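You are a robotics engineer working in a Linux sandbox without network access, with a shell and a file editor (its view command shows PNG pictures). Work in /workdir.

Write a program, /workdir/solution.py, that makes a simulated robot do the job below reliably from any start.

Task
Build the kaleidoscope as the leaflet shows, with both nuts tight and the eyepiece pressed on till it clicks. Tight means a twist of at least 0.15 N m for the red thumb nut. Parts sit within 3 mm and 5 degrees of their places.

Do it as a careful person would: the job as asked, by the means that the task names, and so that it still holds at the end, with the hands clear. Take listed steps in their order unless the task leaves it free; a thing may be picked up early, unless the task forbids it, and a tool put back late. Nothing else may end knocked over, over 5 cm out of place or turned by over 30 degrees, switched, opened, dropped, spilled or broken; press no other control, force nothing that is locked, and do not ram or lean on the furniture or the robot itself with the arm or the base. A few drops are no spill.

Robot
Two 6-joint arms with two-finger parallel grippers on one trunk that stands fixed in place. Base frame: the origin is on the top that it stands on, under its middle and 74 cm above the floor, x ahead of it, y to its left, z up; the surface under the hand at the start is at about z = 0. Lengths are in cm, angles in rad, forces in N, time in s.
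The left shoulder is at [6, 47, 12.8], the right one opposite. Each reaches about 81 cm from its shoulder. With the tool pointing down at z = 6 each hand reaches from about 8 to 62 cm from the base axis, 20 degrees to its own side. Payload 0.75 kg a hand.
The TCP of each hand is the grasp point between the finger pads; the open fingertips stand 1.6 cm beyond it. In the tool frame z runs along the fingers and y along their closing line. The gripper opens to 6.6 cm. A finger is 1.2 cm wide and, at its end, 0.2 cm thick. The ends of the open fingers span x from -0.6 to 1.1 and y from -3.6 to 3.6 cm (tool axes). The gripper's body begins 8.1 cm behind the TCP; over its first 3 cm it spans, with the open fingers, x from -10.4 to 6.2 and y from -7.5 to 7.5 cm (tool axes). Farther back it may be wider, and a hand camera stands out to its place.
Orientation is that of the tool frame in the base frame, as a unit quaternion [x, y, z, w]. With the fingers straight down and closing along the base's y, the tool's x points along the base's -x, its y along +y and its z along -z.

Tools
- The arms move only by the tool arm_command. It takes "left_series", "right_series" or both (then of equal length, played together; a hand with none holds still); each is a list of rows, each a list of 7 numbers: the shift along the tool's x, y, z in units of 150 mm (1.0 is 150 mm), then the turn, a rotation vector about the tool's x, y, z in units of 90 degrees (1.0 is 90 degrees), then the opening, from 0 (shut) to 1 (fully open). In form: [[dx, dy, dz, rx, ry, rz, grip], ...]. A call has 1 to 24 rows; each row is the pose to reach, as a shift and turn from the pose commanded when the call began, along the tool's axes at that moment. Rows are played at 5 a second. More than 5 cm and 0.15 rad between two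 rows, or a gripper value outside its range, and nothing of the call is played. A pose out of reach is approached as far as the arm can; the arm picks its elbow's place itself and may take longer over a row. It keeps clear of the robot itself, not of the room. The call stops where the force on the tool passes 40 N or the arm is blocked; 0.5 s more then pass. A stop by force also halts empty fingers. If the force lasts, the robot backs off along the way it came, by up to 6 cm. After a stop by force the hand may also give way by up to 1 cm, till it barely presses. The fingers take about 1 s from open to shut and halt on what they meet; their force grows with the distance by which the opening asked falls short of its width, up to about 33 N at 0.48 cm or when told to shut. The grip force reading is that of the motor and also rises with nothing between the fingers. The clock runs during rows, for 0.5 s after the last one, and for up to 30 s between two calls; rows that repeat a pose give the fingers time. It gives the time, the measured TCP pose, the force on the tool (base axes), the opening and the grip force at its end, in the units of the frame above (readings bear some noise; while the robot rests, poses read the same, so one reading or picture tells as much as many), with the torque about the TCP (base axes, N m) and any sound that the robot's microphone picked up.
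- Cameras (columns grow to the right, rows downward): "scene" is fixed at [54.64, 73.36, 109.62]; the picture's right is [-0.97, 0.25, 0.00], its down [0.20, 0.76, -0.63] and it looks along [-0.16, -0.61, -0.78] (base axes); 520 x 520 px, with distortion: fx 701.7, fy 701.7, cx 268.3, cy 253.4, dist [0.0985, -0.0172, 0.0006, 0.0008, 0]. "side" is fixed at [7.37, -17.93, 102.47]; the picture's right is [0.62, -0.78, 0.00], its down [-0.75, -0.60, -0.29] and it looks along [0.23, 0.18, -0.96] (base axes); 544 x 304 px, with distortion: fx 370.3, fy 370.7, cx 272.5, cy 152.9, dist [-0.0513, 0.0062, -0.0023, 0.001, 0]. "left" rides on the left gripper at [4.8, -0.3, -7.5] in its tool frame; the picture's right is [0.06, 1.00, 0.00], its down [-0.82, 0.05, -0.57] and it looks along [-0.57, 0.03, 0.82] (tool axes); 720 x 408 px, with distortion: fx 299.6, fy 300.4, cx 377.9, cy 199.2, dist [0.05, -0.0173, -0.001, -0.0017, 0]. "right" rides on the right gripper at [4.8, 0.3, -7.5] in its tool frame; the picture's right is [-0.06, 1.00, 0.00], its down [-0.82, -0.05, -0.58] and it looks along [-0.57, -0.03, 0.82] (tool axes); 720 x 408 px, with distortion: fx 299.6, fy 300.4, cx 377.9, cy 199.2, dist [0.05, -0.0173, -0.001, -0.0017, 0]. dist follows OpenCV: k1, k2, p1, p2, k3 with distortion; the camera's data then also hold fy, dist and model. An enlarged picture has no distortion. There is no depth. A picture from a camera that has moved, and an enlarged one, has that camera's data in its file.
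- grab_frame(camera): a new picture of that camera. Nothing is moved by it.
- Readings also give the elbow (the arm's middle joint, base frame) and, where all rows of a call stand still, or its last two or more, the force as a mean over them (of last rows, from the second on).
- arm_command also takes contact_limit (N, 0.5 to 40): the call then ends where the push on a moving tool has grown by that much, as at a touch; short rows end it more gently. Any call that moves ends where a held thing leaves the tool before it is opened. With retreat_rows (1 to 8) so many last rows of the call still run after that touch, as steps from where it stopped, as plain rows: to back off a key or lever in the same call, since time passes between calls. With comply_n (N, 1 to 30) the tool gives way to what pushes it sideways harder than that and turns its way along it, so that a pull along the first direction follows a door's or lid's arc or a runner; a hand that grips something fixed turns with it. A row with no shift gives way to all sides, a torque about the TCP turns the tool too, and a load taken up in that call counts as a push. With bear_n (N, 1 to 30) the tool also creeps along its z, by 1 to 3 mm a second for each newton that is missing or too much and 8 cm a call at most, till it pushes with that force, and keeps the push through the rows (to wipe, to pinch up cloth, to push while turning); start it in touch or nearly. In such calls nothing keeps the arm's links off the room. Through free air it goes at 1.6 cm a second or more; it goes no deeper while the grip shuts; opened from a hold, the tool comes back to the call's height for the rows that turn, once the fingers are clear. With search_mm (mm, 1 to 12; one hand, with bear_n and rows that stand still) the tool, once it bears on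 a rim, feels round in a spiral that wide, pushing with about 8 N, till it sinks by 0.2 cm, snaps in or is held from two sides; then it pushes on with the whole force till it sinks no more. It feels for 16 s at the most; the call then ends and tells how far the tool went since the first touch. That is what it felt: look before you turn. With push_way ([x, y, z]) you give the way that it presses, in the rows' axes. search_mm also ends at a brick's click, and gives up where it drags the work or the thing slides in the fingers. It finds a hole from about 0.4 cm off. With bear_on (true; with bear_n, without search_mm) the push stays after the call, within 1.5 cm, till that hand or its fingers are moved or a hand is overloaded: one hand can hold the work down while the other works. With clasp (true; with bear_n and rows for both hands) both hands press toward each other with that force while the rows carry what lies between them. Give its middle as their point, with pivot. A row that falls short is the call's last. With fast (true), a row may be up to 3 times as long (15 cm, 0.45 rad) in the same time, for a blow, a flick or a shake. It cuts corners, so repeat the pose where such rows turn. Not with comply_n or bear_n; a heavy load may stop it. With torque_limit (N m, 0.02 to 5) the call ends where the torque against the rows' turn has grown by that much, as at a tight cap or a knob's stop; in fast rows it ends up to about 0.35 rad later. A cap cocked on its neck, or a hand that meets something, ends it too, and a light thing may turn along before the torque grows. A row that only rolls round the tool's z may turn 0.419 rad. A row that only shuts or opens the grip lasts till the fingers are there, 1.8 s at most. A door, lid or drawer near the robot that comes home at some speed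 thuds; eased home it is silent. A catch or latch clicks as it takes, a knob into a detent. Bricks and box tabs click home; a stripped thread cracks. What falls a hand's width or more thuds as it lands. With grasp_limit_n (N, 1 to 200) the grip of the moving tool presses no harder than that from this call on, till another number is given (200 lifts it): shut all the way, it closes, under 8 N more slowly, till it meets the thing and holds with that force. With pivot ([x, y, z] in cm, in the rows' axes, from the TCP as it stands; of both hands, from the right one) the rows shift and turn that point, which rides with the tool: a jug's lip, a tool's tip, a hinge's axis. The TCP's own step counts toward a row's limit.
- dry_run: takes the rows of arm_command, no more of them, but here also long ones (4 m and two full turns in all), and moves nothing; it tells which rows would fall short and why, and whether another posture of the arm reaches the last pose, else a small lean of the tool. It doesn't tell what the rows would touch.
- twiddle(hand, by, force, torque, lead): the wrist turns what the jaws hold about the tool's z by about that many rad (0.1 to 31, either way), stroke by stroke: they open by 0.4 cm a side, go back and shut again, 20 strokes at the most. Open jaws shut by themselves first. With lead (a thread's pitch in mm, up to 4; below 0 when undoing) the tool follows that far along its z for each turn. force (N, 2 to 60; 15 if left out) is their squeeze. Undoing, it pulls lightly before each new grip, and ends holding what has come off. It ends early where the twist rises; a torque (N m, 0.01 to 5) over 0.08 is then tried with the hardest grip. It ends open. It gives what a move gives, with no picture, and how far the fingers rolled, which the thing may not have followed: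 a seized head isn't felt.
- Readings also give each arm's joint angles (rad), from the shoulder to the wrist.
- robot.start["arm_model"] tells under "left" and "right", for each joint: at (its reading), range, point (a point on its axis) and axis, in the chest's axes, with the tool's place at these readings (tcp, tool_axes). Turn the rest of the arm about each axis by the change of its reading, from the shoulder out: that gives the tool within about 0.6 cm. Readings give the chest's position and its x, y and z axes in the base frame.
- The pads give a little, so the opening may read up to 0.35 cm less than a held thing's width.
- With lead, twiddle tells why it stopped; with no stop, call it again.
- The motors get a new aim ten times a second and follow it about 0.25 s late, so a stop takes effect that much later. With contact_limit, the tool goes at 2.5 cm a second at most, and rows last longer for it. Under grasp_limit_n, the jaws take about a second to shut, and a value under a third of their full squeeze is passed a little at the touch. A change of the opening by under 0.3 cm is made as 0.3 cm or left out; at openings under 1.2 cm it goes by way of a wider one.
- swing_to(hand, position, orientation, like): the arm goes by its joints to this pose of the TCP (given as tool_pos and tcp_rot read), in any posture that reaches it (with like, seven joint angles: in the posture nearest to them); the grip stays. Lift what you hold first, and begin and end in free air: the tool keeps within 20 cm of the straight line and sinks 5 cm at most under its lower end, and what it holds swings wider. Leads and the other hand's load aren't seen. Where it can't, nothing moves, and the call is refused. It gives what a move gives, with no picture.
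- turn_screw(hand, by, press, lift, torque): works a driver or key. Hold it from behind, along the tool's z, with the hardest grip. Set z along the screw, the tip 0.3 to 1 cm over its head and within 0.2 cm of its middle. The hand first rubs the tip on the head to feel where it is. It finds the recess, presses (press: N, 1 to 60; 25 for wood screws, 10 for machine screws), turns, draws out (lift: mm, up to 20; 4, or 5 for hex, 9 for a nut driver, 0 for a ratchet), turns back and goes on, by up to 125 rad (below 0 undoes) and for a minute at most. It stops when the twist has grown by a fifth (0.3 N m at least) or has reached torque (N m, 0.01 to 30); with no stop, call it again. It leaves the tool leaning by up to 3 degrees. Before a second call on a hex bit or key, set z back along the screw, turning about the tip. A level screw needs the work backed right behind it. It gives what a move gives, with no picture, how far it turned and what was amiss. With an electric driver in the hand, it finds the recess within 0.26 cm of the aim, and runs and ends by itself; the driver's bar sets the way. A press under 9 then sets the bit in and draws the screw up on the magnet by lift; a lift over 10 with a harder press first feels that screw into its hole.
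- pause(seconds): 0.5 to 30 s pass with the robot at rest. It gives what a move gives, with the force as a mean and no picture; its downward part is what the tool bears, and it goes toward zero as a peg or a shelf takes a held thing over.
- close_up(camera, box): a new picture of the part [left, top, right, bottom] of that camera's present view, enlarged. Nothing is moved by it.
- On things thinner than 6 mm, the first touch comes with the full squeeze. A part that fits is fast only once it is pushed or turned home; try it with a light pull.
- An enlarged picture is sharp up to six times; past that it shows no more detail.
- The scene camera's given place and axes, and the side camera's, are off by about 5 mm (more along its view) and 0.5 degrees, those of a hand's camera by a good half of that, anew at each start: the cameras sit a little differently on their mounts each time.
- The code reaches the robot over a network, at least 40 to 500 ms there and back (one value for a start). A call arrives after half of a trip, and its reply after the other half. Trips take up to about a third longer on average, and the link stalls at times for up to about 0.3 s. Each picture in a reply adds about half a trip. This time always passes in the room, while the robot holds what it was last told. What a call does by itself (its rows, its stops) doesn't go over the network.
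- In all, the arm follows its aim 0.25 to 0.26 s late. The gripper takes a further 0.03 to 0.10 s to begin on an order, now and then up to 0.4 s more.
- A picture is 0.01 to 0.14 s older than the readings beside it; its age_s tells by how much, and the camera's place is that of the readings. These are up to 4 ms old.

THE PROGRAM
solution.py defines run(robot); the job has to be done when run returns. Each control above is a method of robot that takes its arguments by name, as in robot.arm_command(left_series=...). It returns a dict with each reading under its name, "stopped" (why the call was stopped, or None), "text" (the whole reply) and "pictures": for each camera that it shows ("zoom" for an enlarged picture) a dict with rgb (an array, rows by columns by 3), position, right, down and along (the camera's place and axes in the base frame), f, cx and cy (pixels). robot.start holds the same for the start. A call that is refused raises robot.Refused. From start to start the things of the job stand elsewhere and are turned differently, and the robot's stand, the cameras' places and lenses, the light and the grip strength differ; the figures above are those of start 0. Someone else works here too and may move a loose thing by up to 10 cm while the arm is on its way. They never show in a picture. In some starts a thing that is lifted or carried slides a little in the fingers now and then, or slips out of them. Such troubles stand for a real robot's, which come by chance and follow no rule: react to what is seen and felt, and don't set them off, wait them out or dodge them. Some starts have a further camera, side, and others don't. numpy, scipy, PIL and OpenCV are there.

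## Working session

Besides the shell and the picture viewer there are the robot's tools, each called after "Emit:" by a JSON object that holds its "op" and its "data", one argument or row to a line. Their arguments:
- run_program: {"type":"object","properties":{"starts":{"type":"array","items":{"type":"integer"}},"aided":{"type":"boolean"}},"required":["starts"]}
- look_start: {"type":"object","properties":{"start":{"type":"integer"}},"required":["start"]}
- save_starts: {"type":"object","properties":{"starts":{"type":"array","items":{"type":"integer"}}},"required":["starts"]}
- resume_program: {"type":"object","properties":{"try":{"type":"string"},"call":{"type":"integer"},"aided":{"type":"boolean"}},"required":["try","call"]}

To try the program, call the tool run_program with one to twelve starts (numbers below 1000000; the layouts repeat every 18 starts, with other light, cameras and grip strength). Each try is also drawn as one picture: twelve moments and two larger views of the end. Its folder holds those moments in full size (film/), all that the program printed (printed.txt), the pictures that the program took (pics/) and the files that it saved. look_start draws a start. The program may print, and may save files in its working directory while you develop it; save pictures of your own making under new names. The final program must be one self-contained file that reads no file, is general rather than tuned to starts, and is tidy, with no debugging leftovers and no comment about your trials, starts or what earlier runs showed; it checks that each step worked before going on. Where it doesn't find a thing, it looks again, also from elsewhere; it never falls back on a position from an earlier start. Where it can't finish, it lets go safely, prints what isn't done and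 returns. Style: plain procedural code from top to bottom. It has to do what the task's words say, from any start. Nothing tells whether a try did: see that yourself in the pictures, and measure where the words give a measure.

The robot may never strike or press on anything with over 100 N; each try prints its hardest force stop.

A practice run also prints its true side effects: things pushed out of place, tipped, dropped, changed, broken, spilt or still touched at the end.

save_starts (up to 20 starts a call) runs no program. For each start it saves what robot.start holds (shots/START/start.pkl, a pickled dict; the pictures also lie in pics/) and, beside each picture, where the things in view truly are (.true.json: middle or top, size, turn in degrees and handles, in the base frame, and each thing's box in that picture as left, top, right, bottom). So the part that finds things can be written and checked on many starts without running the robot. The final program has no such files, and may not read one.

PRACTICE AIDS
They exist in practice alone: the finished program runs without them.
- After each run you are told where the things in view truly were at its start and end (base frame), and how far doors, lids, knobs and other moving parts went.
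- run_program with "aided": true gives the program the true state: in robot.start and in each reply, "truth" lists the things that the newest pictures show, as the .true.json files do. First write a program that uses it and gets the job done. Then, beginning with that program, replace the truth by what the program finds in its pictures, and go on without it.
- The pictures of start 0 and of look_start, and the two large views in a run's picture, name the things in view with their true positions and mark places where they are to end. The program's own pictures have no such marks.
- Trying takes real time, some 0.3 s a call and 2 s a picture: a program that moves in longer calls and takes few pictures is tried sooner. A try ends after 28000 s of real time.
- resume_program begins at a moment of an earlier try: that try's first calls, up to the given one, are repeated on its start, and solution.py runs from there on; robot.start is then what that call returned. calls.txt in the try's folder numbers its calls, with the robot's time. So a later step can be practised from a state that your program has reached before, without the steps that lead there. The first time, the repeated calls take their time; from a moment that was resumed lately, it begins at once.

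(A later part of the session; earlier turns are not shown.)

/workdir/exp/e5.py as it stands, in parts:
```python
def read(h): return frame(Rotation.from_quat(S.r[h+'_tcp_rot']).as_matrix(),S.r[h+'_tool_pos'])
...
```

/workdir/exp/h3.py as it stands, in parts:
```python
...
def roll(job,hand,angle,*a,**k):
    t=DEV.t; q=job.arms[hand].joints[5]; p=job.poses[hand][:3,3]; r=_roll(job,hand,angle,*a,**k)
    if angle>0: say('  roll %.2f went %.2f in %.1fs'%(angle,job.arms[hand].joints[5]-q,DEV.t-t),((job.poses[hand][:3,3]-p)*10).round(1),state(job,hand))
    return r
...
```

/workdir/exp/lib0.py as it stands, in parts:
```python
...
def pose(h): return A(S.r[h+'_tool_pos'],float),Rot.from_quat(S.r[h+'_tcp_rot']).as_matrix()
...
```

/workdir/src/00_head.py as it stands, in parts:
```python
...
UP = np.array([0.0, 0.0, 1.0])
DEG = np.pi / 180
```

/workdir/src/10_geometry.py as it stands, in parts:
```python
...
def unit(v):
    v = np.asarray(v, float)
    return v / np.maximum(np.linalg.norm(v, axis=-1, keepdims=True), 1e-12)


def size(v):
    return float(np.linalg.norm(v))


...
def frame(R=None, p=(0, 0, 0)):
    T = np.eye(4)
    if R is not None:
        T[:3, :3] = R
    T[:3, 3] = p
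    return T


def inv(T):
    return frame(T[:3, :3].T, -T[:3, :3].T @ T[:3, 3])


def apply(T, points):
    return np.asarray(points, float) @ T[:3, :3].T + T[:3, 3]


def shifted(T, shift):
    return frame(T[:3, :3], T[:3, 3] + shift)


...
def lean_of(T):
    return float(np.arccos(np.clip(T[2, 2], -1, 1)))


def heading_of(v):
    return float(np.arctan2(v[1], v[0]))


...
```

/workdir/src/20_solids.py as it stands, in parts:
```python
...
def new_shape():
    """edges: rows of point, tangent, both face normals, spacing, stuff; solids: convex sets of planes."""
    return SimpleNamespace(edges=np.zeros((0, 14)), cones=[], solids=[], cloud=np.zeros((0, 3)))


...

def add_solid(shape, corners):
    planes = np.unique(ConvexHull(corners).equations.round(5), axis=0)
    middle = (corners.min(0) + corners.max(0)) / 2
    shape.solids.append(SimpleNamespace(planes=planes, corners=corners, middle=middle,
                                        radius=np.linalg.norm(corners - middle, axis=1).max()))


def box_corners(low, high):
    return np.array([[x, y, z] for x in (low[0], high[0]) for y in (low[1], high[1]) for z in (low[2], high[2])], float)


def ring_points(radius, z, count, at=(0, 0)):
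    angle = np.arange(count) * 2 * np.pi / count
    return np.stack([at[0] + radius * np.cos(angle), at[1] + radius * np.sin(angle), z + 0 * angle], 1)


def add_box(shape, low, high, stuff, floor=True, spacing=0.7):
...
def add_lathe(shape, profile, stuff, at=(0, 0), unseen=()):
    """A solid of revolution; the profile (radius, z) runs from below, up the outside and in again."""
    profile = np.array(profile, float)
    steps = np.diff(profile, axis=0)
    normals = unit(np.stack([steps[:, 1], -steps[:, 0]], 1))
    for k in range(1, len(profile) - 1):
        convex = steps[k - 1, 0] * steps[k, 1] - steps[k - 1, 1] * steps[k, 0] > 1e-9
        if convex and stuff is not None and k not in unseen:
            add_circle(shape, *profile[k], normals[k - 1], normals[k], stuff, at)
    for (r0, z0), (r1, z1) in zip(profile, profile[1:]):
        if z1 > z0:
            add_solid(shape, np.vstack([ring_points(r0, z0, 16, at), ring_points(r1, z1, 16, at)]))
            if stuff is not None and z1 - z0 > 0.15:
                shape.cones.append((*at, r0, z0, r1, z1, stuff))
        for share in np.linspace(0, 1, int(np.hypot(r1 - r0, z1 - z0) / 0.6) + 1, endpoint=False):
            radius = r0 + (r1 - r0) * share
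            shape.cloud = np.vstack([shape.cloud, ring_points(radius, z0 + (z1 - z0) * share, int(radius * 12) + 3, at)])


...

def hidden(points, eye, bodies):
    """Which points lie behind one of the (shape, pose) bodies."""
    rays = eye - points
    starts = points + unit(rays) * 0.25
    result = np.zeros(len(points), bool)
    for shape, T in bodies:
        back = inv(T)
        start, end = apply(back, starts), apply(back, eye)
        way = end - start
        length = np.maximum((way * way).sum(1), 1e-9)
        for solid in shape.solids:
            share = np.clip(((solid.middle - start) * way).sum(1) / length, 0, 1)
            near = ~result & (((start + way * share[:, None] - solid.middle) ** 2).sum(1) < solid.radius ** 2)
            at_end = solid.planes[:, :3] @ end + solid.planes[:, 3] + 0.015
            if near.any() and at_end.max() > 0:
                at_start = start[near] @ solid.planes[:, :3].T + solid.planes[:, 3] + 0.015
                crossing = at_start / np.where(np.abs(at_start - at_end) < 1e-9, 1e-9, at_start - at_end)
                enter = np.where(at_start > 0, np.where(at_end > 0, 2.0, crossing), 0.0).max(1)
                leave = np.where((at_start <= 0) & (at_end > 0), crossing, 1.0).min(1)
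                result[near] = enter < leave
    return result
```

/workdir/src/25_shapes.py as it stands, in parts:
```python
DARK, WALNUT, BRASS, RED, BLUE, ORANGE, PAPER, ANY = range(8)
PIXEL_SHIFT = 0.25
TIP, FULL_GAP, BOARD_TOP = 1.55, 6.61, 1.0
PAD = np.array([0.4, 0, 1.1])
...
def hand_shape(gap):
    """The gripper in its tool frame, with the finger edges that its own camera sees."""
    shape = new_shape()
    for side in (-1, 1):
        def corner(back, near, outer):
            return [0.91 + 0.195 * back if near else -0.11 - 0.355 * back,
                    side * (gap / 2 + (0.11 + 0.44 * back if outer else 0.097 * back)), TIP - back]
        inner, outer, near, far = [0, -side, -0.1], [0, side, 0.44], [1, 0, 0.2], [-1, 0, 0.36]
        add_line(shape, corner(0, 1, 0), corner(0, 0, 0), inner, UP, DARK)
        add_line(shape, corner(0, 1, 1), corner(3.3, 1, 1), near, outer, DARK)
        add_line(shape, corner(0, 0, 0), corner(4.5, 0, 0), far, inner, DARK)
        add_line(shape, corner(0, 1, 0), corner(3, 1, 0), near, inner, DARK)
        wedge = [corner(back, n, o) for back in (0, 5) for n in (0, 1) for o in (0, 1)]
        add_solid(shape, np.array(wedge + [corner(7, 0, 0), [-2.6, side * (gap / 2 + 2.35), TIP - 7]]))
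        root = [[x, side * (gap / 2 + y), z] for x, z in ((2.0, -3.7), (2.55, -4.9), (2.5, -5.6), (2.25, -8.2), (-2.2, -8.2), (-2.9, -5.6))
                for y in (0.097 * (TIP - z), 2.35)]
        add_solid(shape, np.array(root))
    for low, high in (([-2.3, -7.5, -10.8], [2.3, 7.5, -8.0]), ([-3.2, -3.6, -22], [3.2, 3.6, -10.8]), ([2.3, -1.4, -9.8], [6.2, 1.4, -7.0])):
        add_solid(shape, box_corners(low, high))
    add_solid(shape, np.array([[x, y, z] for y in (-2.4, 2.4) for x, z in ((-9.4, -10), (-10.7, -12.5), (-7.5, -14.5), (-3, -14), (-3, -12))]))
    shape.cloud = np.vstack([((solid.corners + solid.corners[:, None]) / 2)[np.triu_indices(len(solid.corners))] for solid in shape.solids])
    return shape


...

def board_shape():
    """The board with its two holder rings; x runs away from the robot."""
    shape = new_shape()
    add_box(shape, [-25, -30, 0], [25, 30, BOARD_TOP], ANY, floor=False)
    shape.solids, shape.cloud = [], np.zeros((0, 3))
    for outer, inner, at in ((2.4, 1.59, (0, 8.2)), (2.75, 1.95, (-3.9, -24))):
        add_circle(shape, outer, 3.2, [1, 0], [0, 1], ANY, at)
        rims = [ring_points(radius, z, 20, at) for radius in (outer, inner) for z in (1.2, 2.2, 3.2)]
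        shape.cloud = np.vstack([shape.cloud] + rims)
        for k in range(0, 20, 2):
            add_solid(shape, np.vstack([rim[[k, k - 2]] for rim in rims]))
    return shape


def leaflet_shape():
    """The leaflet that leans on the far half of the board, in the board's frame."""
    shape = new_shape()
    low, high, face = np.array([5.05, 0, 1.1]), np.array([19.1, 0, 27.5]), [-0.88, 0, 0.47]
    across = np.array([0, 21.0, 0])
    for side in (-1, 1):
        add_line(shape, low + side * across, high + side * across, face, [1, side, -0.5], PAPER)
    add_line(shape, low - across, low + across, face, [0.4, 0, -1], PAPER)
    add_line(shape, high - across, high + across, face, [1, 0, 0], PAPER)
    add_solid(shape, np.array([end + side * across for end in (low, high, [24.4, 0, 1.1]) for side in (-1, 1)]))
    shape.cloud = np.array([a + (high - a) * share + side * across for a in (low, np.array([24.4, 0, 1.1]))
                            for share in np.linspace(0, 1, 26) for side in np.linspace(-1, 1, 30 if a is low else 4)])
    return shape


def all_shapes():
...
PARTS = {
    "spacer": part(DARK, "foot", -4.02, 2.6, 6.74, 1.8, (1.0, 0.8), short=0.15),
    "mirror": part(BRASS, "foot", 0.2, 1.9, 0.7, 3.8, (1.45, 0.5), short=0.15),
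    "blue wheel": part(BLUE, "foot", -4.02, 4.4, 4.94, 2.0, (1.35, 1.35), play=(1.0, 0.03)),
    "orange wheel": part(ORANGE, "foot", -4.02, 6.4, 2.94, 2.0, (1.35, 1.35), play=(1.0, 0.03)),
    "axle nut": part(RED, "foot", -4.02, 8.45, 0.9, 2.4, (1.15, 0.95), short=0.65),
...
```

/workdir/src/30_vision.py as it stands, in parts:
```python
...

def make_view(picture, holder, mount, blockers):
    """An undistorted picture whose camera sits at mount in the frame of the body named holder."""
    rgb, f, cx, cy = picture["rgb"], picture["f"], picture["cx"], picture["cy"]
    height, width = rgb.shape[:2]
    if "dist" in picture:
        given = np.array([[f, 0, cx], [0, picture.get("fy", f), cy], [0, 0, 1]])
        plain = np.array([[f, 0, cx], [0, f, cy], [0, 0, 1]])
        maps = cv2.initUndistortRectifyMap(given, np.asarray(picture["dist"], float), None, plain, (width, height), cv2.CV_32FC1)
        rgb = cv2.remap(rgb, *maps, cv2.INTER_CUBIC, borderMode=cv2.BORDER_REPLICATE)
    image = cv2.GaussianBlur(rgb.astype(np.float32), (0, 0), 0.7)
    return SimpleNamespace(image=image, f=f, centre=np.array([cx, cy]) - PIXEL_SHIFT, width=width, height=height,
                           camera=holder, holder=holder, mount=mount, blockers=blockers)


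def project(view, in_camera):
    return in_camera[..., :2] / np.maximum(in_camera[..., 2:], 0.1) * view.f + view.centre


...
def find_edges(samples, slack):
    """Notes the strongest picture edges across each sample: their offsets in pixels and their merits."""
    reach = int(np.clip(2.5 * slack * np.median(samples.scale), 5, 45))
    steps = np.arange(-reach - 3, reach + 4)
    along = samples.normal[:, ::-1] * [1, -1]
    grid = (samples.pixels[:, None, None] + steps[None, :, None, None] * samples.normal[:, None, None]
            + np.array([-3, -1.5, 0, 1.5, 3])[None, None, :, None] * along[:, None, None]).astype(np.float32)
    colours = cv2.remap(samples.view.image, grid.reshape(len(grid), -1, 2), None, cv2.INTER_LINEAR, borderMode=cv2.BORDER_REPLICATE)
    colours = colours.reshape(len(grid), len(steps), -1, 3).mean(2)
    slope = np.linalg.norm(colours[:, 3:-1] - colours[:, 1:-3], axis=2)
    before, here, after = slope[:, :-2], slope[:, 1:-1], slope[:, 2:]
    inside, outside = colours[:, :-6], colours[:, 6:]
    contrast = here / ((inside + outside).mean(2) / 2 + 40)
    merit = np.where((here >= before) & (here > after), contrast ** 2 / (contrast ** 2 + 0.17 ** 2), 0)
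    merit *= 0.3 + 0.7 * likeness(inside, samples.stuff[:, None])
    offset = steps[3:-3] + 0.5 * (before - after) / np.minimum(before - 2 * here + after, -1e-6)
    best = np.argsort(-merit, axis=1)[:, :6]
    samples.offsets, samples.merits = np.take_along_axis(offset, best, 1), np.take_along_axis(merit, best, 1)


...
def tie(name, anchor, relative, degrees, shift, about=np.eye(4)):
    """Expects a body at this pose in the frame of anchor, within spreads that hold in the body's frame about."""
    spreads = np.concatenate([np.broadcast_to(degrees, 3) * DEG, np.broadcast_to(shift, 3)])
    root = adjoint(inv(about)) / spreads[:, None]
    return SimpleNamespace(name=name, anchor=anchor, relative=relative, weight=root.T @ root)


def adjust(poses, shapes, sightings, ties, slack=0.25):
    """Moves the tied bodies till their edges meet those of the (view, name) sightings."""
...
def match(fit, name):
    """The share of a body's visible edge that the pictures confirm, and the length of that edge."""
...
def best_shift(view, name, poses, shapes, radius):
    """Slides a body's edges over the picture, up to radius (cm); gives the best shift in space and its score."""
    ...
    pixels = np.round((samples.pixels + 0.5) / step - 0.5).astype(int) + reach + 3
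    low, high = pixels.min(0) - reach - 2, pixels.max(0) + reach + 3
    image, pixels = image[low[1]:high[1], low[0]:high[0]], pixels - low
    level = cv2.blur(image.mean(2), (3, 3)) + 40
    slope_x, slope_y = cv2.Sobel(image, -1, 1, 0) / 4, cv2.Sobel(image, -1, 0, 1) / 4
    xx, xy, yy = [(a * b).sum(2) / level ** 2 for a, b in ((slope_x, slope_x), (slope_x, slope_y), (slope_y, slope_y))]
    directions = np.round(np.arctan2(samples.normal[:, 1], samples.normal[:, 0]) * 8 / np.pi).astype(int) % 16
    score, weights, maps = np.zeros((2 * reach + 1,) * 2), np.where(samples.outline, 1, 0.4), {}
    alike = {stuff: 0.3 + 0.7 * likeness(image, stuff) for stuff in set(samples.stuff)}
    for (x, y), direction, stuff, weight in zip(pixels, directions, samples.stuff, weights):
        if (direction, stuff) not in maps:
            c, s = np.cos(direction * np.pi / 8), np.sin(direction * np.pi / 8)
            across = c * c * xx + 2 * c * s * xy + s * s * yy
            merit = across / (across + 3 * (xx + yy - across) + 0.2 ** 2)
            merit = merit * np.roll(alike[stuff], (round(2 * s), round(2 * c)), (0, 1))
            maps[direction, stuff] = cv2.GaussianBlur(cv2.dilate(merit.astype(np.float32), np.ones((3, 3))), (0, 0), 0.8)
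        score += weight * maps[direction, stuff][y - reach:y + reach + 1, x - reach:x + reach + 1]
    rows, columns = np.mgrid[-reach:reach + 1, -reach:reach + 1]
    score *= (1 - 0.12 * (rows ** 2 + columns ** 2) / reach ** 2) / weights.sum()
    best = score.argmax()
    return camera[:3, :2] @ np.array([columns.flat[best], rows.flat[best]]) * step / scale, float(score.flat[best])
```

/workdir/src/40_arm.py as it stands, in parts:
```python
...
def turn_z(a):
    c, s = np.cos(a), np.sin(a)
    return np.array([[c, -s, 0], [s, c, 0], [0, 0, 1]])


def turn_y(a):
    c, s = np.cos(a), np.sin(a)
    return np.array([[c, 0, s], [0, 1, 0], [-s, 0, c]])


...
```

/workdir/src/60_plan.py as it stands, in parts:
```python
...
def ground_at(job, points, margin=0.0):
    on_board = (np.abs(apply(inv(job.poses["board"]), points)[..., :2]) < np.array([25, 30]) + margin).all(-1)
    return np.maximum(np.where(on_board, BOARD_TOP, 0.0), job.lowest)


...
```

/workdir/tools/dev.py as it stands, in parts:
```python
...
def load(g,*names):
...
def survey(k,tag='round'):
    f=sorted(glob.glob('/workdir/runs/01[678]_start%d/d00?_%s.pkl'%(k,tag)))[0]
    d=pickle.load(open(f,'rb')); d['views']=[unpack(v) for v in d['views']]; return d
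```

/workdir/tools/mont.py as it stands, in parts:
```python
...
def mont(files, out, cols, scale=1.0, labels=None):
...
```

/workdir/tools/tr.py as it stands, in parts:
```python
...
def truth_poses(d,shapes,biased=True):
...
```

```bash
cd /workdir; python3 - <<'EOF'
p='src/20_solids.py'; s=open(p).read()
s=s.replace('''def add_solid(shape, corners):''','''def add_solid(shape, corners, stuff=None):''')
s=s.replace('''SimpleNamespace(planes=planes, corners=corners, middle=middle,
''','''SimpleNamespace(planes=planes, corners=corners, middle=middle, stuff=stuff,
''')
s=s.replace("add_solid(shape, box_corners(low, high))\n    grid","add_solid(shape, box_corners(low, high), stuff)\n    grid")
s=s.replace("ring_points(r1, z1, 16, at)]))","ring_points(r1, z1, 16, at)]), stuff)")
open(p,'w').write(s)
p='src/25_shapes.py'; s=open(p).read()
s=s.replace("DARK, WALNUT, BRASS, RED, BLUE, ORANGE, PAPER, ANY = range(8)\nPIXEL_SHIFT = 0.25\n","DARK, WALNUT, BRASS, RED, BLUE, ORANGE, FELT, PAPER, ANY = range(9)\n")
s=s.replace('''[25, 30, BOARD_TOP], ANY, floor=False)
    shape.solids, shape.cloud = [], np.zeros((0, 3))''','''[25, 30, BOARD_TOP], FELT, floor=False)
    shape.solids, shape.cloud = [], np.zeros((0, 3))''')
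s=s.replace("for end in (low, high, [24.4, 0, 1.1]) for side in (-1, 1)]))","for end in (low, high, [24.4, 0, 1.1]) for side in (-1, 1)]), PAPER)")
open(p,'w').write(s)
p='src/30_vision.py'; s=open(p).read()
s=s.replace('''def make_view(picture, holder, mount, blockers):
    """An undistorted picture whose camera sits at mount in the frame of the body named holder."""''','''PIXEL_SHIFT, FELT_LEVEL = 0.25, 135.0


def ramp(x, none, full):
    return np.clip((x - none) / (full - none), 0, 1)


def likeness(colours, stuff):
    """How well colours suit a stuff, from 0 to 1, in a picture that shows the felt as grey."""
    r, g, b = np.moveaxis(np.log((np.maximum(colours, 0) + 4) / (FELT_LEVEL + 4)), -1, 0)
    red, yellow, level = r - g, g - b, np.maximum(np.maximum(r, g), b)
    if stuff == DARK:
        return ramp(level, -0.4, -0.8) * ramp(np.abs(red), 0.24, 0.12)
    if stuff == WALNUT:
        return ramp(red, 0.06, 0.16) * ramp(red, 0.6, 0.45) * ramp(level, 0.15, -0.15) * ramp(yellow - red, 0.12, 0.02)
    if stuff == BRASS:
        return ramp(yellow, 0.35, 0.6) * ramp(red, 0.7, 0.5)
    if stuff == RED:
        return ramp(red - yellow, 0.2, 0.5) * ramp(yellow, 0.45, 0.3)
    if stuff == BLUE:
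        return ramp(red + yellow, -0.12, -0.3)
    if stuff == ORANGE:
        return ramp(red + yellow, 0.5, 0.75) * ramp(level, -0.3, 0)
    if stuff == FELT:
        return ramp(red + yellow, 0.25, 0.1)
    return np.ones_like(level)


def make_view(picture, holder, mount, blockers):
    """An undistorted picture whose camera sits at mount in the frame of the body named holder."""''')
s=s.replace("    merit *= 0.3 + 0.7 * likeness(inside, samples.stuff[:, None])\n","")
s=s.replace("    alike = {stuff: 0.3 + 0.7 * likeness(image, stuff) for stuff in set(samples.stuff)}\n","")
s=s.replace('''    for (x, y), direction, stuff, weight in zip(pixels, directions, samples.stuff, weights):
        if (direction, stuff) not in maps:''','''    for (x, y), direction, weight in zip(pixels, directions % 8, weights):
        if direction not in maps:''')
s=s.replace("            merit = merit * np.roll(alike[stuff], (round(2 * s), round(2 * c)), (0, 1))\n","").replace("maps[direction, stuff]","maps[direction]")
open(p,'w').write(s)
EOF
cat > src/55_find.py <<'EOF'


# ---------------------------------------------------------------- finding things

def covered(view, bodies, stuffs=None):
    """The pixels of a still view that these bodies cover, or only their solids of the given stuffs."""
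    mask = np.zeros((view.height, view.width), np.uint8)
    for shape, T in bodies:
        to_camera = inv(view.mount) @ T
        for solid in shape.solids:
            corners = apply(to_camera, solid.corners)
            front, back = corners[corners[:, 2] > 1][:, None], corners[corners[:, 2] <= 1]
            if len(front) and (stuffs is None or solid.stuff in stuffs) and (solid.planes @ inv(to_camera)[:, 3]).max() > 0:
                cuts = front + (back - front) * (1 - front[..., 2:]) / (back[:, 2:] - front[..., 2:])
                outline = project(view, np.vstack([front[:, 0], cuts.reshape(-1, 3)]))
                cv2.fillConvexPoly(mask, cv2.convexHull(outline.round().astype(np.int32)), 1)
    return mask


def sampled(view, image, points):
    """The values of an image at points in space (rows by columns of them); zero outside the picture."""
    back = inv(view.mount).astype(np.float32)
    in_camera = points.astype(np.float32) @ back[:3, :3].T + back[:3, 3]
    return cv2.remap(image, project(view, in_camera).astype(np.float32), None, cv2.INTER_LINEAR)


def balance(job, view):
    """Scales a still view's colours so that the felt, the least warm large surface before the robot, is grey."""
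    spots = np.mgrid[5:60:1.5, -35:35:1.5, 1:2][..., 0].transpose(1, 2, 0)
    free = view.free
    if "board" in job.poses:
        spots = apply(job.poses["board"], np.mgrid[-24:4:1.0, -29:29:1.0, 1:2][..., 0].transpose(1, 2, 0))
        free = free * (1 - covered(view, [(job.shapes["leaflet"], job.poses["leaflet"])]))
    colours = sampled(view, view.image, spots)[sampled(view, free, spots) > 0.99]
    colours = colours[(colours.min(1) > 60) & (colours[:, 0] > 0.87 * colours[:, 2])]
    if len(colours) > 100:
        order = np.argsort(colours[:, 0] / colours[:, 2])
        job.greys[view.camera] = np.median(colours[order[len(order) // 10:len(order) // 3]], axis=0)
    view.image *= FELT_LEVEL / job.greys.get(view.camera, FELT_LEVEL)


def stuff_maps(job, views, name, stuff):
    """For each view: the likeness to a stuff and the weight of each pixel. Known things that look alike don't count."""
    known = [(job.shapes[n], job.poses[n]) for n in job.poses if n in job.shapes and n != name]
    maps = []
    for view in views:
        taken = covered(view, known, (stuff, PAPER, ORANGE, WALNUT if stuff == DARK and "foot" not in job.poses else stuff))
        weight = view.free * (1 - cv2.dilate(taken, np.ones((5, 5))))
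        maps.append(np.dstack([likeness(view.image, stuff) * weight, weight]))
    return maps


def evidence(views, maps, points):
    """The mean likeness of points in space, over the views that show them."""
    sums = sum(sampled(view, values, points) for view, values in zip(views, maps))
    return sums[..., 0] / (sums[..., 1] + 0.3)


def shell_points(shape, stuff, band, rng):
    """Points inside the solids of this stuff and in a band round them, with weights that make a contrast of the two."""
    solids = [solid for solid in shape.solids if solid.stuff == stuff]
    corners = np.vstack([solid.corners for solid in solids])
    points = rng.uniform(corners.min(0) - band, corners.max(0) + band, (6000, 3))
    depth = np.min([(points @ solid.planes[:, :3].T + solid.planes[:, 3]).max(1) for solid in solids], axis=0)
    inner, outer = points[(depth < 0) & (depth > -band)][:130], points[(depth > 0) & (depth < band)][:130]
    return np.vstack([inner, outer]), np.concatenate([np.full(len(inner), 1 / len(inner)), np.full(len(outer), -1 / len(outer))])


def resting_turns(name):
    if name in ("board", "foot", "arm"):
        return [turn_z(heading * DEG) for heading in range(0, 180, 10)]
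    lying = [turn_z(heading * DEG) @ turn_y(np.pi / 2) for heading in range(0, 360, 15 if name in ("tube", "prism") else 45)]
    return [np.eye(3), turn_y(np.pi)] + lying * ("wheel" not in name)


def rough_poses(job, views, maps, name, shell, cells, pitch, lifts):
    """Tries a body in each of its resting turns on each cell of a grid, and gives the best of these poses."""
    shape, (points, weights) = job.shapes[name], shell
    ground = ground_at(job, cells) if name in PARTS else np.full(cells.shape[:2], BOARD_TOP * (name == "foot"))
    reach = int(np.linalg.norm(points, axis=1).max() / pitch) + 2
    layers, found = {}, []
    for R, lift in product(resting_turns(name), lifts):
        height = lift - (shape.cloud @ R[2]).min() * (name in PARTS)
        score = np.zeros(cells.shape[:2], np.float32)
        for (i, j, k), weight in zip(np.round((points @ R.T + UP * height) / pitch).astype(int), weights):
            if k not in layers:
                layers[k] = np.pad(evidence(views, maps, cells + (ground + k * pitch)[..., None] * UP), reach, mode="edge")
            score += weight * layers[k][reach + i:reach + i + score.shape[0], reach + j:reach + j + score.shape[1]]
        peaks = np.argwhere((score == cv2.dilate(score, np.ones((7, 7)))) & (score > 0.03))
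        found += [(score[i, j], frame(R, cells[i, j] + UP * (ground[i, j] + height))) for i, j in peaks]
    return [T for _, T in sorted(found, key=lambda item: -item[0])]


def climb(job, views, maps, name, shell, poses, step):
    """Shakes poses ever more gently and keeps each change that raises the contrast. Gives the poses and their contrasts."""
    points, weights = shell
    middle, poses, best = points.mean(0), np.array(poses), np.full(len(poses), -np.inf)
    swing = np.array([name in PARTS, name in PARTS, 1]) * step / np.linalg.norm(points - middle, axis=1).mean()
    for scale in np.geomspace(1, 0.15, 14):
        tries = np.repeat(poses, 12, axis=0)
        centres = tries[:, :3, :3] @ middle + tries[:, :3, 3] + job.rng.normal(0, scale * step / 2, (len(tries), 3)) * [1, 1, 0.5 * (name in PARTS)]
        tries[:, :3, :3] = Rotation.from_rotvec(job.rng.normal(0, scale * swing / 2, (len(tries), 3))).as_matrix() @ tries[:, :3, :3]
        tries[:, :3, 3] = centres - tries[:, :3, :3] @ middle
        scores = (evidence(views, maps, points @ tries[:, :3, :3].transpose(0, 2, 1) + tries[:, None, :3, 3]) @ weights).reshape(len(poses), -1)
        better = scores.max(1) > best
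        poses[better] = tries.reshape(len(poses), -1, 4, 4)[better, scores.argmax(1)[better]]
        best = np.maximum(best, scores.max(1))
    return poses, best
EOF
cat > /tmp/d1.py <<'EOF'
from dev import *
load(globals(),'00','10','20','25','30','40','45','50','55','60'); exec(open('/workdir/tools/tr.py').read())
shapes=all_shapes()
def prep(k):
    d=survey(k); P,info=truth_poses(d,shapes)
    job=SimpleNamespace(shapes=shapes,poses={n:P[n] for n in('base','foot','board','leaflet')},greys={},lowest=0,rng=np.random.default_rng(0))
    for i,v in enumerate(d['views']):
        v.camera=getattr(v,'camera',str(i))
        if i in (0,3):
            cam=v.mount; v.holder,v.mount='cam',np.eye(4); Q={**job.poses,'cam':cam}
            Q['cam']=shifted(cam,-best_shift(v,'foot',Q,shapes,2.5)[0])
            v.mount=adjust(Q,shapes,[(v,n) for n in('foot','board','leaflet')],[tie('cam','base',cam,.6,[.6,.6,1])],.5).poses['cam']; v.holder='base'
        v.free=1-cv2.dilate(covered(v,v.blockers),np.ones((9,9))).astype(np.float32); balance(job,v)
    return job,d['views'],P,info
def mid(n,T): return apply(T,UP*shapes[n].cloud[:,2].max()/2)
if __name__=='__main__':
  cells=np.mgrid[2:70:.5,-66:56:.5,0:1][...,0].transpose(1,2,0)
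  for k in map(int,sys.argv[1:]):
    job,V,P,info=prep(k); print(k,{c:g.round() for c,g in job.greys.items()})
    for n in ('orange wheel','blue wheel','arm','tube','mirror','axle nut','post nut','eyepiece','prism','spacer'):
        t=time.time(); st=PARTS[n].stuff; maps=stuff_maps(job,V,n,st); sh=shell_points(shapes[n],st,1.2 if 'wheel' in n else .7,job.rng); t1=time.time()
        R=rough_poses(job,V,maps,n,sh,cells,.5,[0])[:30]; t2=time.time(); Q,sc=climb(job,V,maps,n,sh,R,.7); o=np.argsort(-sc); t3=time.time()
        true=[x for x in P if x==n or 'nut' in x and 'nut' in n and x not in [None]]
        dist=lambda T:min(size(mid(n,T)-mid(x,P[x])) for x in true)
        wrong=[sc[i] for i in o if dist(Q[i])>2.5]; T=Q[o[0]]; x=min(true,key=lambda x:size(mid(n,T)-mid(x,P[x])))
        print('  %-12s best %.2f off %.2f tilt %3.0f head %4.0f (true tilt %3d yaw %4d) wrong %.2f  t %.1f %.1f %.1f'%(n,sc[o[0]],dist(T),lean_of(T)/DEG,heading_of(T[:3,2])/DEG,info[x]['tilt'],info[x]['yaw'],max(wrong+[0]),t1-t,t2-t1,t3-t2))
        job.poses[n]=T
EOF
./py /tmp/d1.py 1 9 5
```

```text
1 {'scene': array([116., 115., 104.], dtype=float32), 'right': array([112., 117., 109.], dtype=float32), 'left': array([140., 137., 123.], dtype=float32), 'side': array([119., 132., 125.], dtype=float32)}
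  orange wheel best 0.32 off 0.19 tilt   1 head -166 (true tilt   0 yaw  -90) wrong 0.18  t 0.1 0.2 0.3
  blue wheel   best 0.37 off 0.99 tilt 169 head  -23 (true tilt   0 yaw  -90) wrong 0.27  t 0.1 0.2 0.5
  arm          best 0.28 off 0.77 tilt  13 head  111 (true tilt   0 yaw    4) wrong 0.28  t 0.1 0.3 0.7
  tube         best 0.42 off 0.40 tilt 179 head -159 (true tilt   0 yaw   94) wrong 0.24  t 0.1 0.8 0.7
  mirror       best 0.39 off 0.56 tilt 141 head   -3 (true tilt  28 yaw  -34) wrong 0.23  t 0.1 0.3 0.7
  axle nut     best 0.54 off 0.15 tilt 106 head -169 (true tilt  90 yaw  104) wrong 0.18  t 0.1 0.3 0.6
  post nut     best 0.56 off 0.23 tilt  74 head -170 (true tilt  90 yaw  -88) wrong 0.21  t 0.1 0.3 0.6
  eyepiece     best 0.44 off 0.46 tilt  39 head  174 (true tilt   0 yaw  165) wrong 0.34  t 0.1 0.3 0.8
  prism        best 0.30 off 42.84 tilt  94 head  -92 (true tilt   0 yaw  -90) wrong 0.30  t 0.1 0.7 0.7
  spacer       best 0.58 off 0.27 tilt 164 head  -25 (true tilt   0 yaw -153) wrong 0.44  t 0.1 0.3 0.7
9 {'scene': array([129., 127., 118.], dtype=float32), 'right': array([144., 138., 125.], dtype=float32), 'left': array([163., 160., 146.], dtype=float32), 'side': array([135., 129., 118.], dtype=float32)}
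  orange wheel best 0.29 off 0.58 tilt   2 head -104 (true tilt   0 yaw  -77) wrong 0.16  t 0.1 0.2 0.2
  blue wheel   best 0.28 off 0.82 tilt   5 head  119 (true tilt   0 yaw -172) wrong 0.24  t 0.0 0.2 0.7
  arm          best 0.29 off 1.73 tilt  34 head    2 (true tilt   0 yaw  -90) wrong 0.27  t 0.1 0.3 0.7
  tube         best 0.38 off 0.32 tilt   8 head  -41 (true tilt   0 yaw  -59) wrong 0.23  t 0.1 0.8 0.7
  mirror       best 0.29 off 0.62 tilt  21 head   44 (true tilt   0 yaw -163) wrong 0.20  t 0.1 0.4 0.7
  axle nut     best 0.56 off 0.27 tilt  37 head  173 (true tilt  27 yaw -112) wrong 0.23  t 0.1 0.3 0.7
  post nut     best 0.60 off 0.32 tilt  95 head -169 (true tilt  90 yaw   91) wrong 0.26  t 0.0 0.2 0.6
  eyepiece     best 0.41 off 0.44 tilt  18 head -120 (true tilt   0 yaw -147) wrong 0.34  t 0.1 0.4 0.8
  prism        best 0.34 off 48.89 tilt  91 head   -0 (true tilt   0 yaw  -90) wrong 0.34  t 0.1 0.6 0.8
  spacer       best 0.45 off 0.33 tilt  82 head  -74 (true tilt  90 yaw   90) wrong 0.40  t 0.1 0.3 0.7
5 {'scene': array([155., 149., 136.], dtype=float32), 'right': array([151., 147., 136.], dtype=float32), 'left': array([158., 152., 139.], dtype=float32), 'side': array([146., 141., 132.], dtype=float32)}
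  orange wheel best 0.32 off 1.05 tilt 178 head   87 (true tilt   0 yaw -153) wrong 0.16  t 0.0 0.2 0.3
  blue wheel   best 0.38 off 0.87 tilt 176 head  -29 (true tilt   0 yaw  176) wrong 0.27  t 0.0 0.2 0.7
  arm          best 0.32 off 0.26 tilt  14 head  168 (true tilt   0 yaw  -90) wrong 0.24  t 0.0 0.3 0.6
  tube         best 0.30 off 0.52 tilt 100 head  -97 (true tilt  93 yaw  167) wrong 0.26  t 0.0 0.7 0.5
  mirror       best 0.26 off 0.88 tilt  34 head   23 (true tilt   0 yaw   91) wrong 0.21  t 0.0 0.3 0.6
  axle nut     best 0.55 off 0.59 tilt 108 head  121 (true tilt   0 yaw  168) wrong 0.25  t 0.0 0.2 0.5
  post nut     best 0.51 off 0.57 tilt 143 head   28 (true tilt   0 yaw -166) wrong 0.25  t 0.1 0.3 0.6
  eyepiece     best 0.46 off 0.27 tilt  29 head  138 (true tilt   0 yaw  168) wrong 0.39  t 0.0 0.3 0.7
  prism        best 0.28 off 48.38 tilt  98 head  159 (true tilt   0 yaw  -90) wrong 0.28  t 0.1 0.6 0.7
  spacer       best 0.46 off 0.59 tilt  32 head  123 (true tilt   0 yaw  131) wrong 0.43  t 0.1 0.3 0.7
```

```bash
cd /workdir; cat > /tmp/d2.py <<'EOF'
exec(open('/tmp/d1.py').read().split("if __name__")[0])
k=int(sys.argv[1]); job,V,P,info=prep(k); ims=[]
cells=np.mgrid[2:70:.25,-66:56:.25,0:1][...,0].transpose(1,2,0); g=ground_at(job,cells)
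for n,z in (('spacer',.9),('prism',10.6),('mirror',.7),('arm',.9),('axle nut',1.),('blue wheel',.4)):
    maps=stuff_maps(job,V,n,PARTS[n].stuff); E=evidence(V,maps,cells+(g+z)[...,None]*UP)
    im=cv2.applyColorMap((E*255).astype(np.uint8),cv2.COLORMAP_INFERNO)[...,::-1].copy(); c=(mid(n,P[n])-[2,-66,0])*4; cv2.circle(im,(int(c[1]),int(c[0])),16,(0,255,0),1); ims.append(im[::-1,::-1].copy())
mont(ims,'/workdir/view/a.png',3,1.1)
ims=[]
for v,m in zip(V,stuff_maps(job,V,'spacer',DARK)):
    im=v.image.clip(0,255).copy(); im[...,0]=np.maximum(im[...,0],255*m[...,0]); im[...,2]=np.maximum(im[...,2],200*(1-m[...,1])); ims.append(im.astype(np.uint8))
mont(ims,'/workdir/view/b.png',3,.7)
EOF
./py /tmp/d2.py 9
```

```text
(no output)
```

View /workdir/view/a.png

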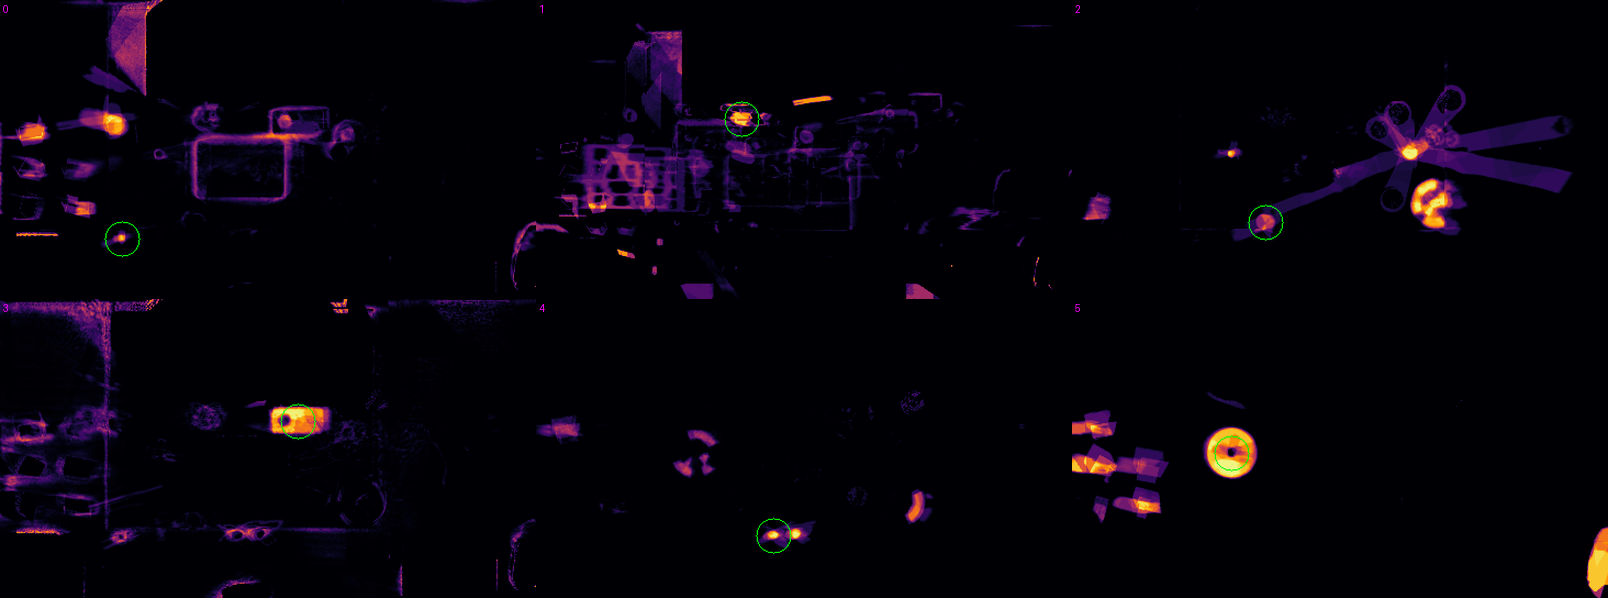

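View /workdir/view/b.png

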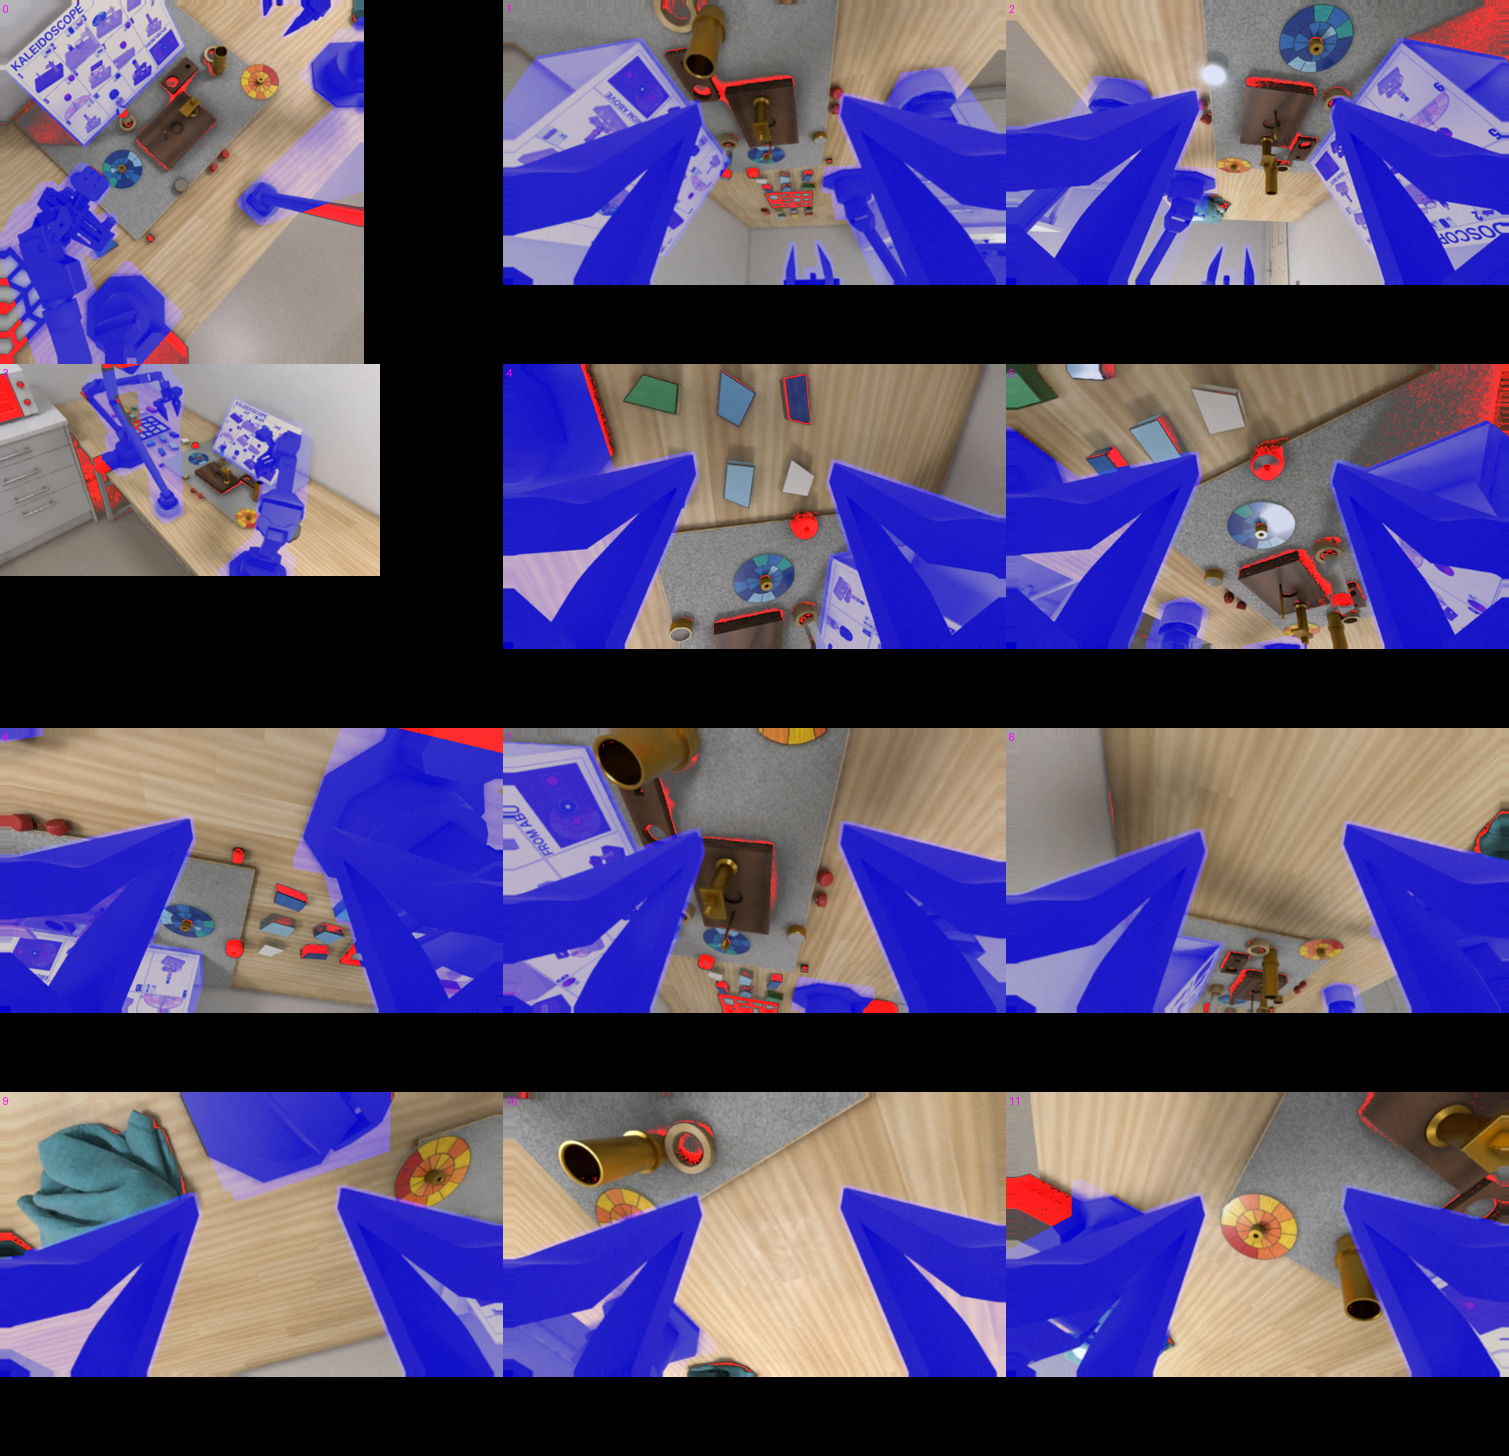

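```bash
cd /workdir; python3 - <<'EOF'
p='src/20_solids.py'; s=open(p).read()
s=s.replace("return SimpleNamespace(edges=np.zeros((0, 14)), cones=[], solids=[], cloud=np.zeros((0, 3)))","return SimpleNamespace(edges=np.zeros((0, 14)), cones=[], solids=[], balls=np.zeros((0, 4)), cloud=np.zeros((0, 3)))")
s=s.replace('''    shape.solids.append(SimpleNamespace(planes=planes, corners=corners, middle=middle, stuff=stuff,
                                        radius=np.linalg.norm(corners - middle, axis=1).max()))''','''    radius = np.linalg.norm(corners - middle, axis=1).max()
    shape.solids.append(SimpleNamespace(planes=planes, corners=corners, middle=middle, radius=radius, stuff=stuff))
    shape.balls = np.vstack([shape.balls, [*middle, radius]])''')
a=s.index("def hidden(")
s=s[:a]+'''def hidden(points, eye, bodies):
    """Which points lie behind one of the (shape, pose) bodies."""
    starts = points + unit(eye - points) * 0.25
    ways = eye - starts
    solids = [(solid, T) for shape, T in bodies for solid in shape.solids]
    balls = np.vstack([shape.balls for shape, _ in bodies])
    middles = np.vstack([apply(T, shape.balls[:, :3]) for shape, T in bodies]) - eye
    along, length = -ways @ middles.T, (ways * ways).sum(1, keepdims=True)
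    share = np.clip(along / length, 0, 1)
    passing = (middles * middles).sum(1) - 2 * share * along + share * share * length < balls[:, 3] ** 2
    result = np.zeros(len(points), bool)
    for k in np.flatnonzero(passing.any(0)):
        (solid, T), near = solids[k], passing[:, k] & ~result
        normals = solid.planes[:, :3] @ T[:3, :3].T
        at_end = normals @ (eye - T[:3, 3]) + solid.planes[:, 3] + 0.015
        if near.any() and at_end.max() > 0:
            at_start = at_end - ways[near] @ normals.T
            crossing = at_start / np.where(np.abs(at_start - at_end) < 1e-9, 1e-9, at_start - at_end)
            enter = np.where(at_start > 0, np.where(at_end > 0, 2.0, crossing), 0.0).max(1)
            leave = np.where((at_start <= 0) & (at_end > 0), crossing, 1.0).min(1)
            result[near] = enter < leave
    return result
'''
open(p,'w').write(s)
p='src/25_shapes.py'; s=open(p).read()
s=s.replace('''    add_box(shape, [-25, -30, 0], [25, 30, BOARD_TOP], FELT, floor=False)
    shape.solids, shape.cloud = [], np.zeros((0, 3))
''','''    shape.edges = slab_shape().edges
''')
s=s.replace('''def board_shape():''','''def slab_shape():
    shape = new_shape()
    add_box(shape, [-25, -30, 0], [25, 30, BOARD_TOP], FELT, floor=False, spacing=5)
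    return shape


def board_shape():''')
open(p,'w').write(s)
p='src/30_vision.py'; s=open(p).read()
s=s.replace("    offset = steps[3:-3]","""    for stuff in set(samples.stuff[samples.outline]):
        rows = samples.outline & (samples.stuff == stuff)
        merit[rows] *= 1 - ALIKE + ALIKE * likeness(inside[rows], stuff)
    offset = steps[3:-3]""")
s=s.replace("PIXEL_SHIFT, FELT_LEVEL = 0.25, 135.0","PIXEL_SHIFT, FELT_LEVEL, ALIKE = 0.25, 135.0, 0.7")
open(p,'w').write(s)
p='src/55_find.py'; s=open(p).read()
s=s.replace("(sums[..., 1] + 0.3)","(sums[..., 1] + 1.5)")
s=s.replace("(stuff, PAPER, ORANGE, WALNUT if stuff == DARK and \"foot\" not in job.poses else stuff)","(stuff, PAPER, ORANGE)")
s=s.replace("    return [T for _, T in sorted(found, key=lambda item: -item[0])]","    return sorted(found, key=lambda item: -item[0])")
a=s.index("def climb(")
s=s[:a]+'''def middle_of(job, name, T):
    return apply(T, UP * job.shapes[name].cloud[:, 2].max() / 2)


def fit_loose(job, views, name, T, slack=0.35):
    """Fits a loose part's edges to still views, starting from this pose. Gives the pose, the match and the length of edge seen."""
    about = frame(T[:3, :3].T, middle_of(job, name, np.eye(4)))
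    ties = [tie(name, "base", T, [8, 8, 20], [0.6, 0.6, 0.2], about)]
    fit = adjust({**job.poses, name: T}, job.shapes, [(view, name) for view in views], ties, slack)
    return (fit.poses[name], *match(fit, name))


def best_views(views, point, count):
    """The views that show a point largest."""
    scales = [view.f / size(point - view.mount[:3, 3]) * sampled(view, view.free, point[None, None])[0, 0] for view in views]
    return [views[k] for k in np.argsort(scales)[::-1][:count] if scales[k] > 0]
'''
open(p,'w').write(s)
EOF
cat > /tmp/d3.py <<'EOF'
exec(open('/tmp/d1.py').read().split("if __name__")[0])
ALIKE=float(sys.argv[1])
cells=np.mgrid[2:70:.5,-66:56:.5,0:1][...,0].transpose(1,2,0)
for k in map(int,sys.argv[2:]):
    job,V,P,info=prep(k); print(k)
    for n in ('orange wheel','blue wheel','arm','tube','mirror','axle nut','post nut','eyepiece','prism','spacer'):
        t=time.time(); st=PARTS[n].stuff; maps=stuff_maps(job,V,n,st); sh=shell_points(shapes[n],st,1.2 if 'wheel' in n else .7,job.rng)
        R=rough_poses(job,V,maps,n,sh,cells,.5,[0]); t1=time.time()
        true=[x for x in P if x==n or 'nut' in x and 'nut' in n]
        dist=lambda T:min(size(mid(n,T)-mid(x,P[x])) for x in true)
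        res=[]; places=[]
        for pl in range(3):
            if not R: break
            c=mid(n,R[0][1]); here=[r for r in R if size(mid(n,r[1])-c)<2.5]; R=[r for r in R if size(mid(n,r[1])-c)>=2.5]
            vs=best_views(V,c,6); H=[r for r in here if r[0]>.6*here[0][0]][:10]
            if n=='arm': H=[(s,T@frame(turn_z(a))) for s,T in H[:2] for a in (0,np.pi)]
            F=[(s,*fit_loose(job,vs,n,T)) for s,T in H]; res+=F; places.append('%.2f/%.2f%s'%(here[0][0],max(f[2] for f in F),'*' if dist(here[0][1])<2.5 else ' '))
        res.sort(key=lambda r:-r[2]); T=res[0][1]; x=min(true,key=lambda x:size(mid(n,T)-mid(x,P[x]))); ax=0 if n=='arm' else 2
        alt=[r for r in res if dist(r[1])<2.5 and (r[1][:3,ax]@T[:3,ax] if n!='spacer' else abs(r[1][:3,ax]@T[:3,ax]))<.9]
        print('  %-12s %.2f/%3.0f off %.2f tilt %3.0f head %4.0f (true %3d %4d) alt %s | %s t %.1f %.1f'%(n,res[0][2],res[0][3],dist(T),lean_of(T)/DEG,heading_of(T[:3,ax])/DEG,info[x]['tilt'],info[x]['yaw'],'%.2f %3.0f'%(alt[0][2],lean_of(alt[0][1])/DEG) if alt else '',' '.join(places),t1-t,time.time()-t1))
        job.poses[n]=T
EOF
./py /tmp/d3.py 0 9 5 > /tmp/o1 & ./py /tmp/d3.py 0.7 9 5 > /tmp/o2; wait; cat /tmp/o1 /tmp/o2
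```

```text
Traceback (most recent call last):
  File "/tmp/d3.py", line 5, in <module>
    job,V,P,info=prep(k); print(k)
                 ~~~~^^^
  File "<string>", line 11, in prep
  File "/workdir/src/30_vision.py", line 179, in best_shift
    samples = edge_samples(view, name, poses, shapes, 5)
  File "/workdir/src/30_vision.py", line 67, in edge_samples
    keep[keep] = ~hidden(apply(poses[name], rows[keep, :3]), camera[:3, 3], bodies)
                  ~~~~~~^^^^^^^^^^^^^^^^^^^^^^^^^^^^^^^^^^^^^^^^^^^^^^^^^^^^^^^^^^^
  File "/workdir/src/20_solids.py", line 108, in hidden
    balls = np.vstack([shape.balls for shape, _ in bodies])
                       ^^^^^^^^^^^
AttributeError: 'types.SimpleNamespace' object has no attribute 'balls'
Traceback (most recent call last):
  File "/tmp/d3.py", line 5, in <module>
    job,V,P,info=prep(k); print(k)
                 ~~~~^^^
  File "<string>", line 11, in prep
  File "/workdir/src/30_vision.py", line 179, in best_shift
    samples = edge_samples(view, name, poses, shapes, 5)
  File "/workdir/src/30_vision.py", line 67, in edge_samples
    keep[keep] = ~hidden(apply(poses[name], rows[keep, :3]), camera[:3, 3], bodies)
                  ~~~~~~^^^^^^^^^^^^^^^^^^^^^^^^^^^^^^^^^^^^^^^^^^^^^^^^^^^^^^^^^^^
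  File "/workdir/src/20_solids.py", line 108, in hidden
    balls = np.vstack([shape.balls for shape, _ in bodies])
                       ^^^^^^^^^^^
AttributeError: 'types.SimpleNamespace' object has no attribute 'balls'
```

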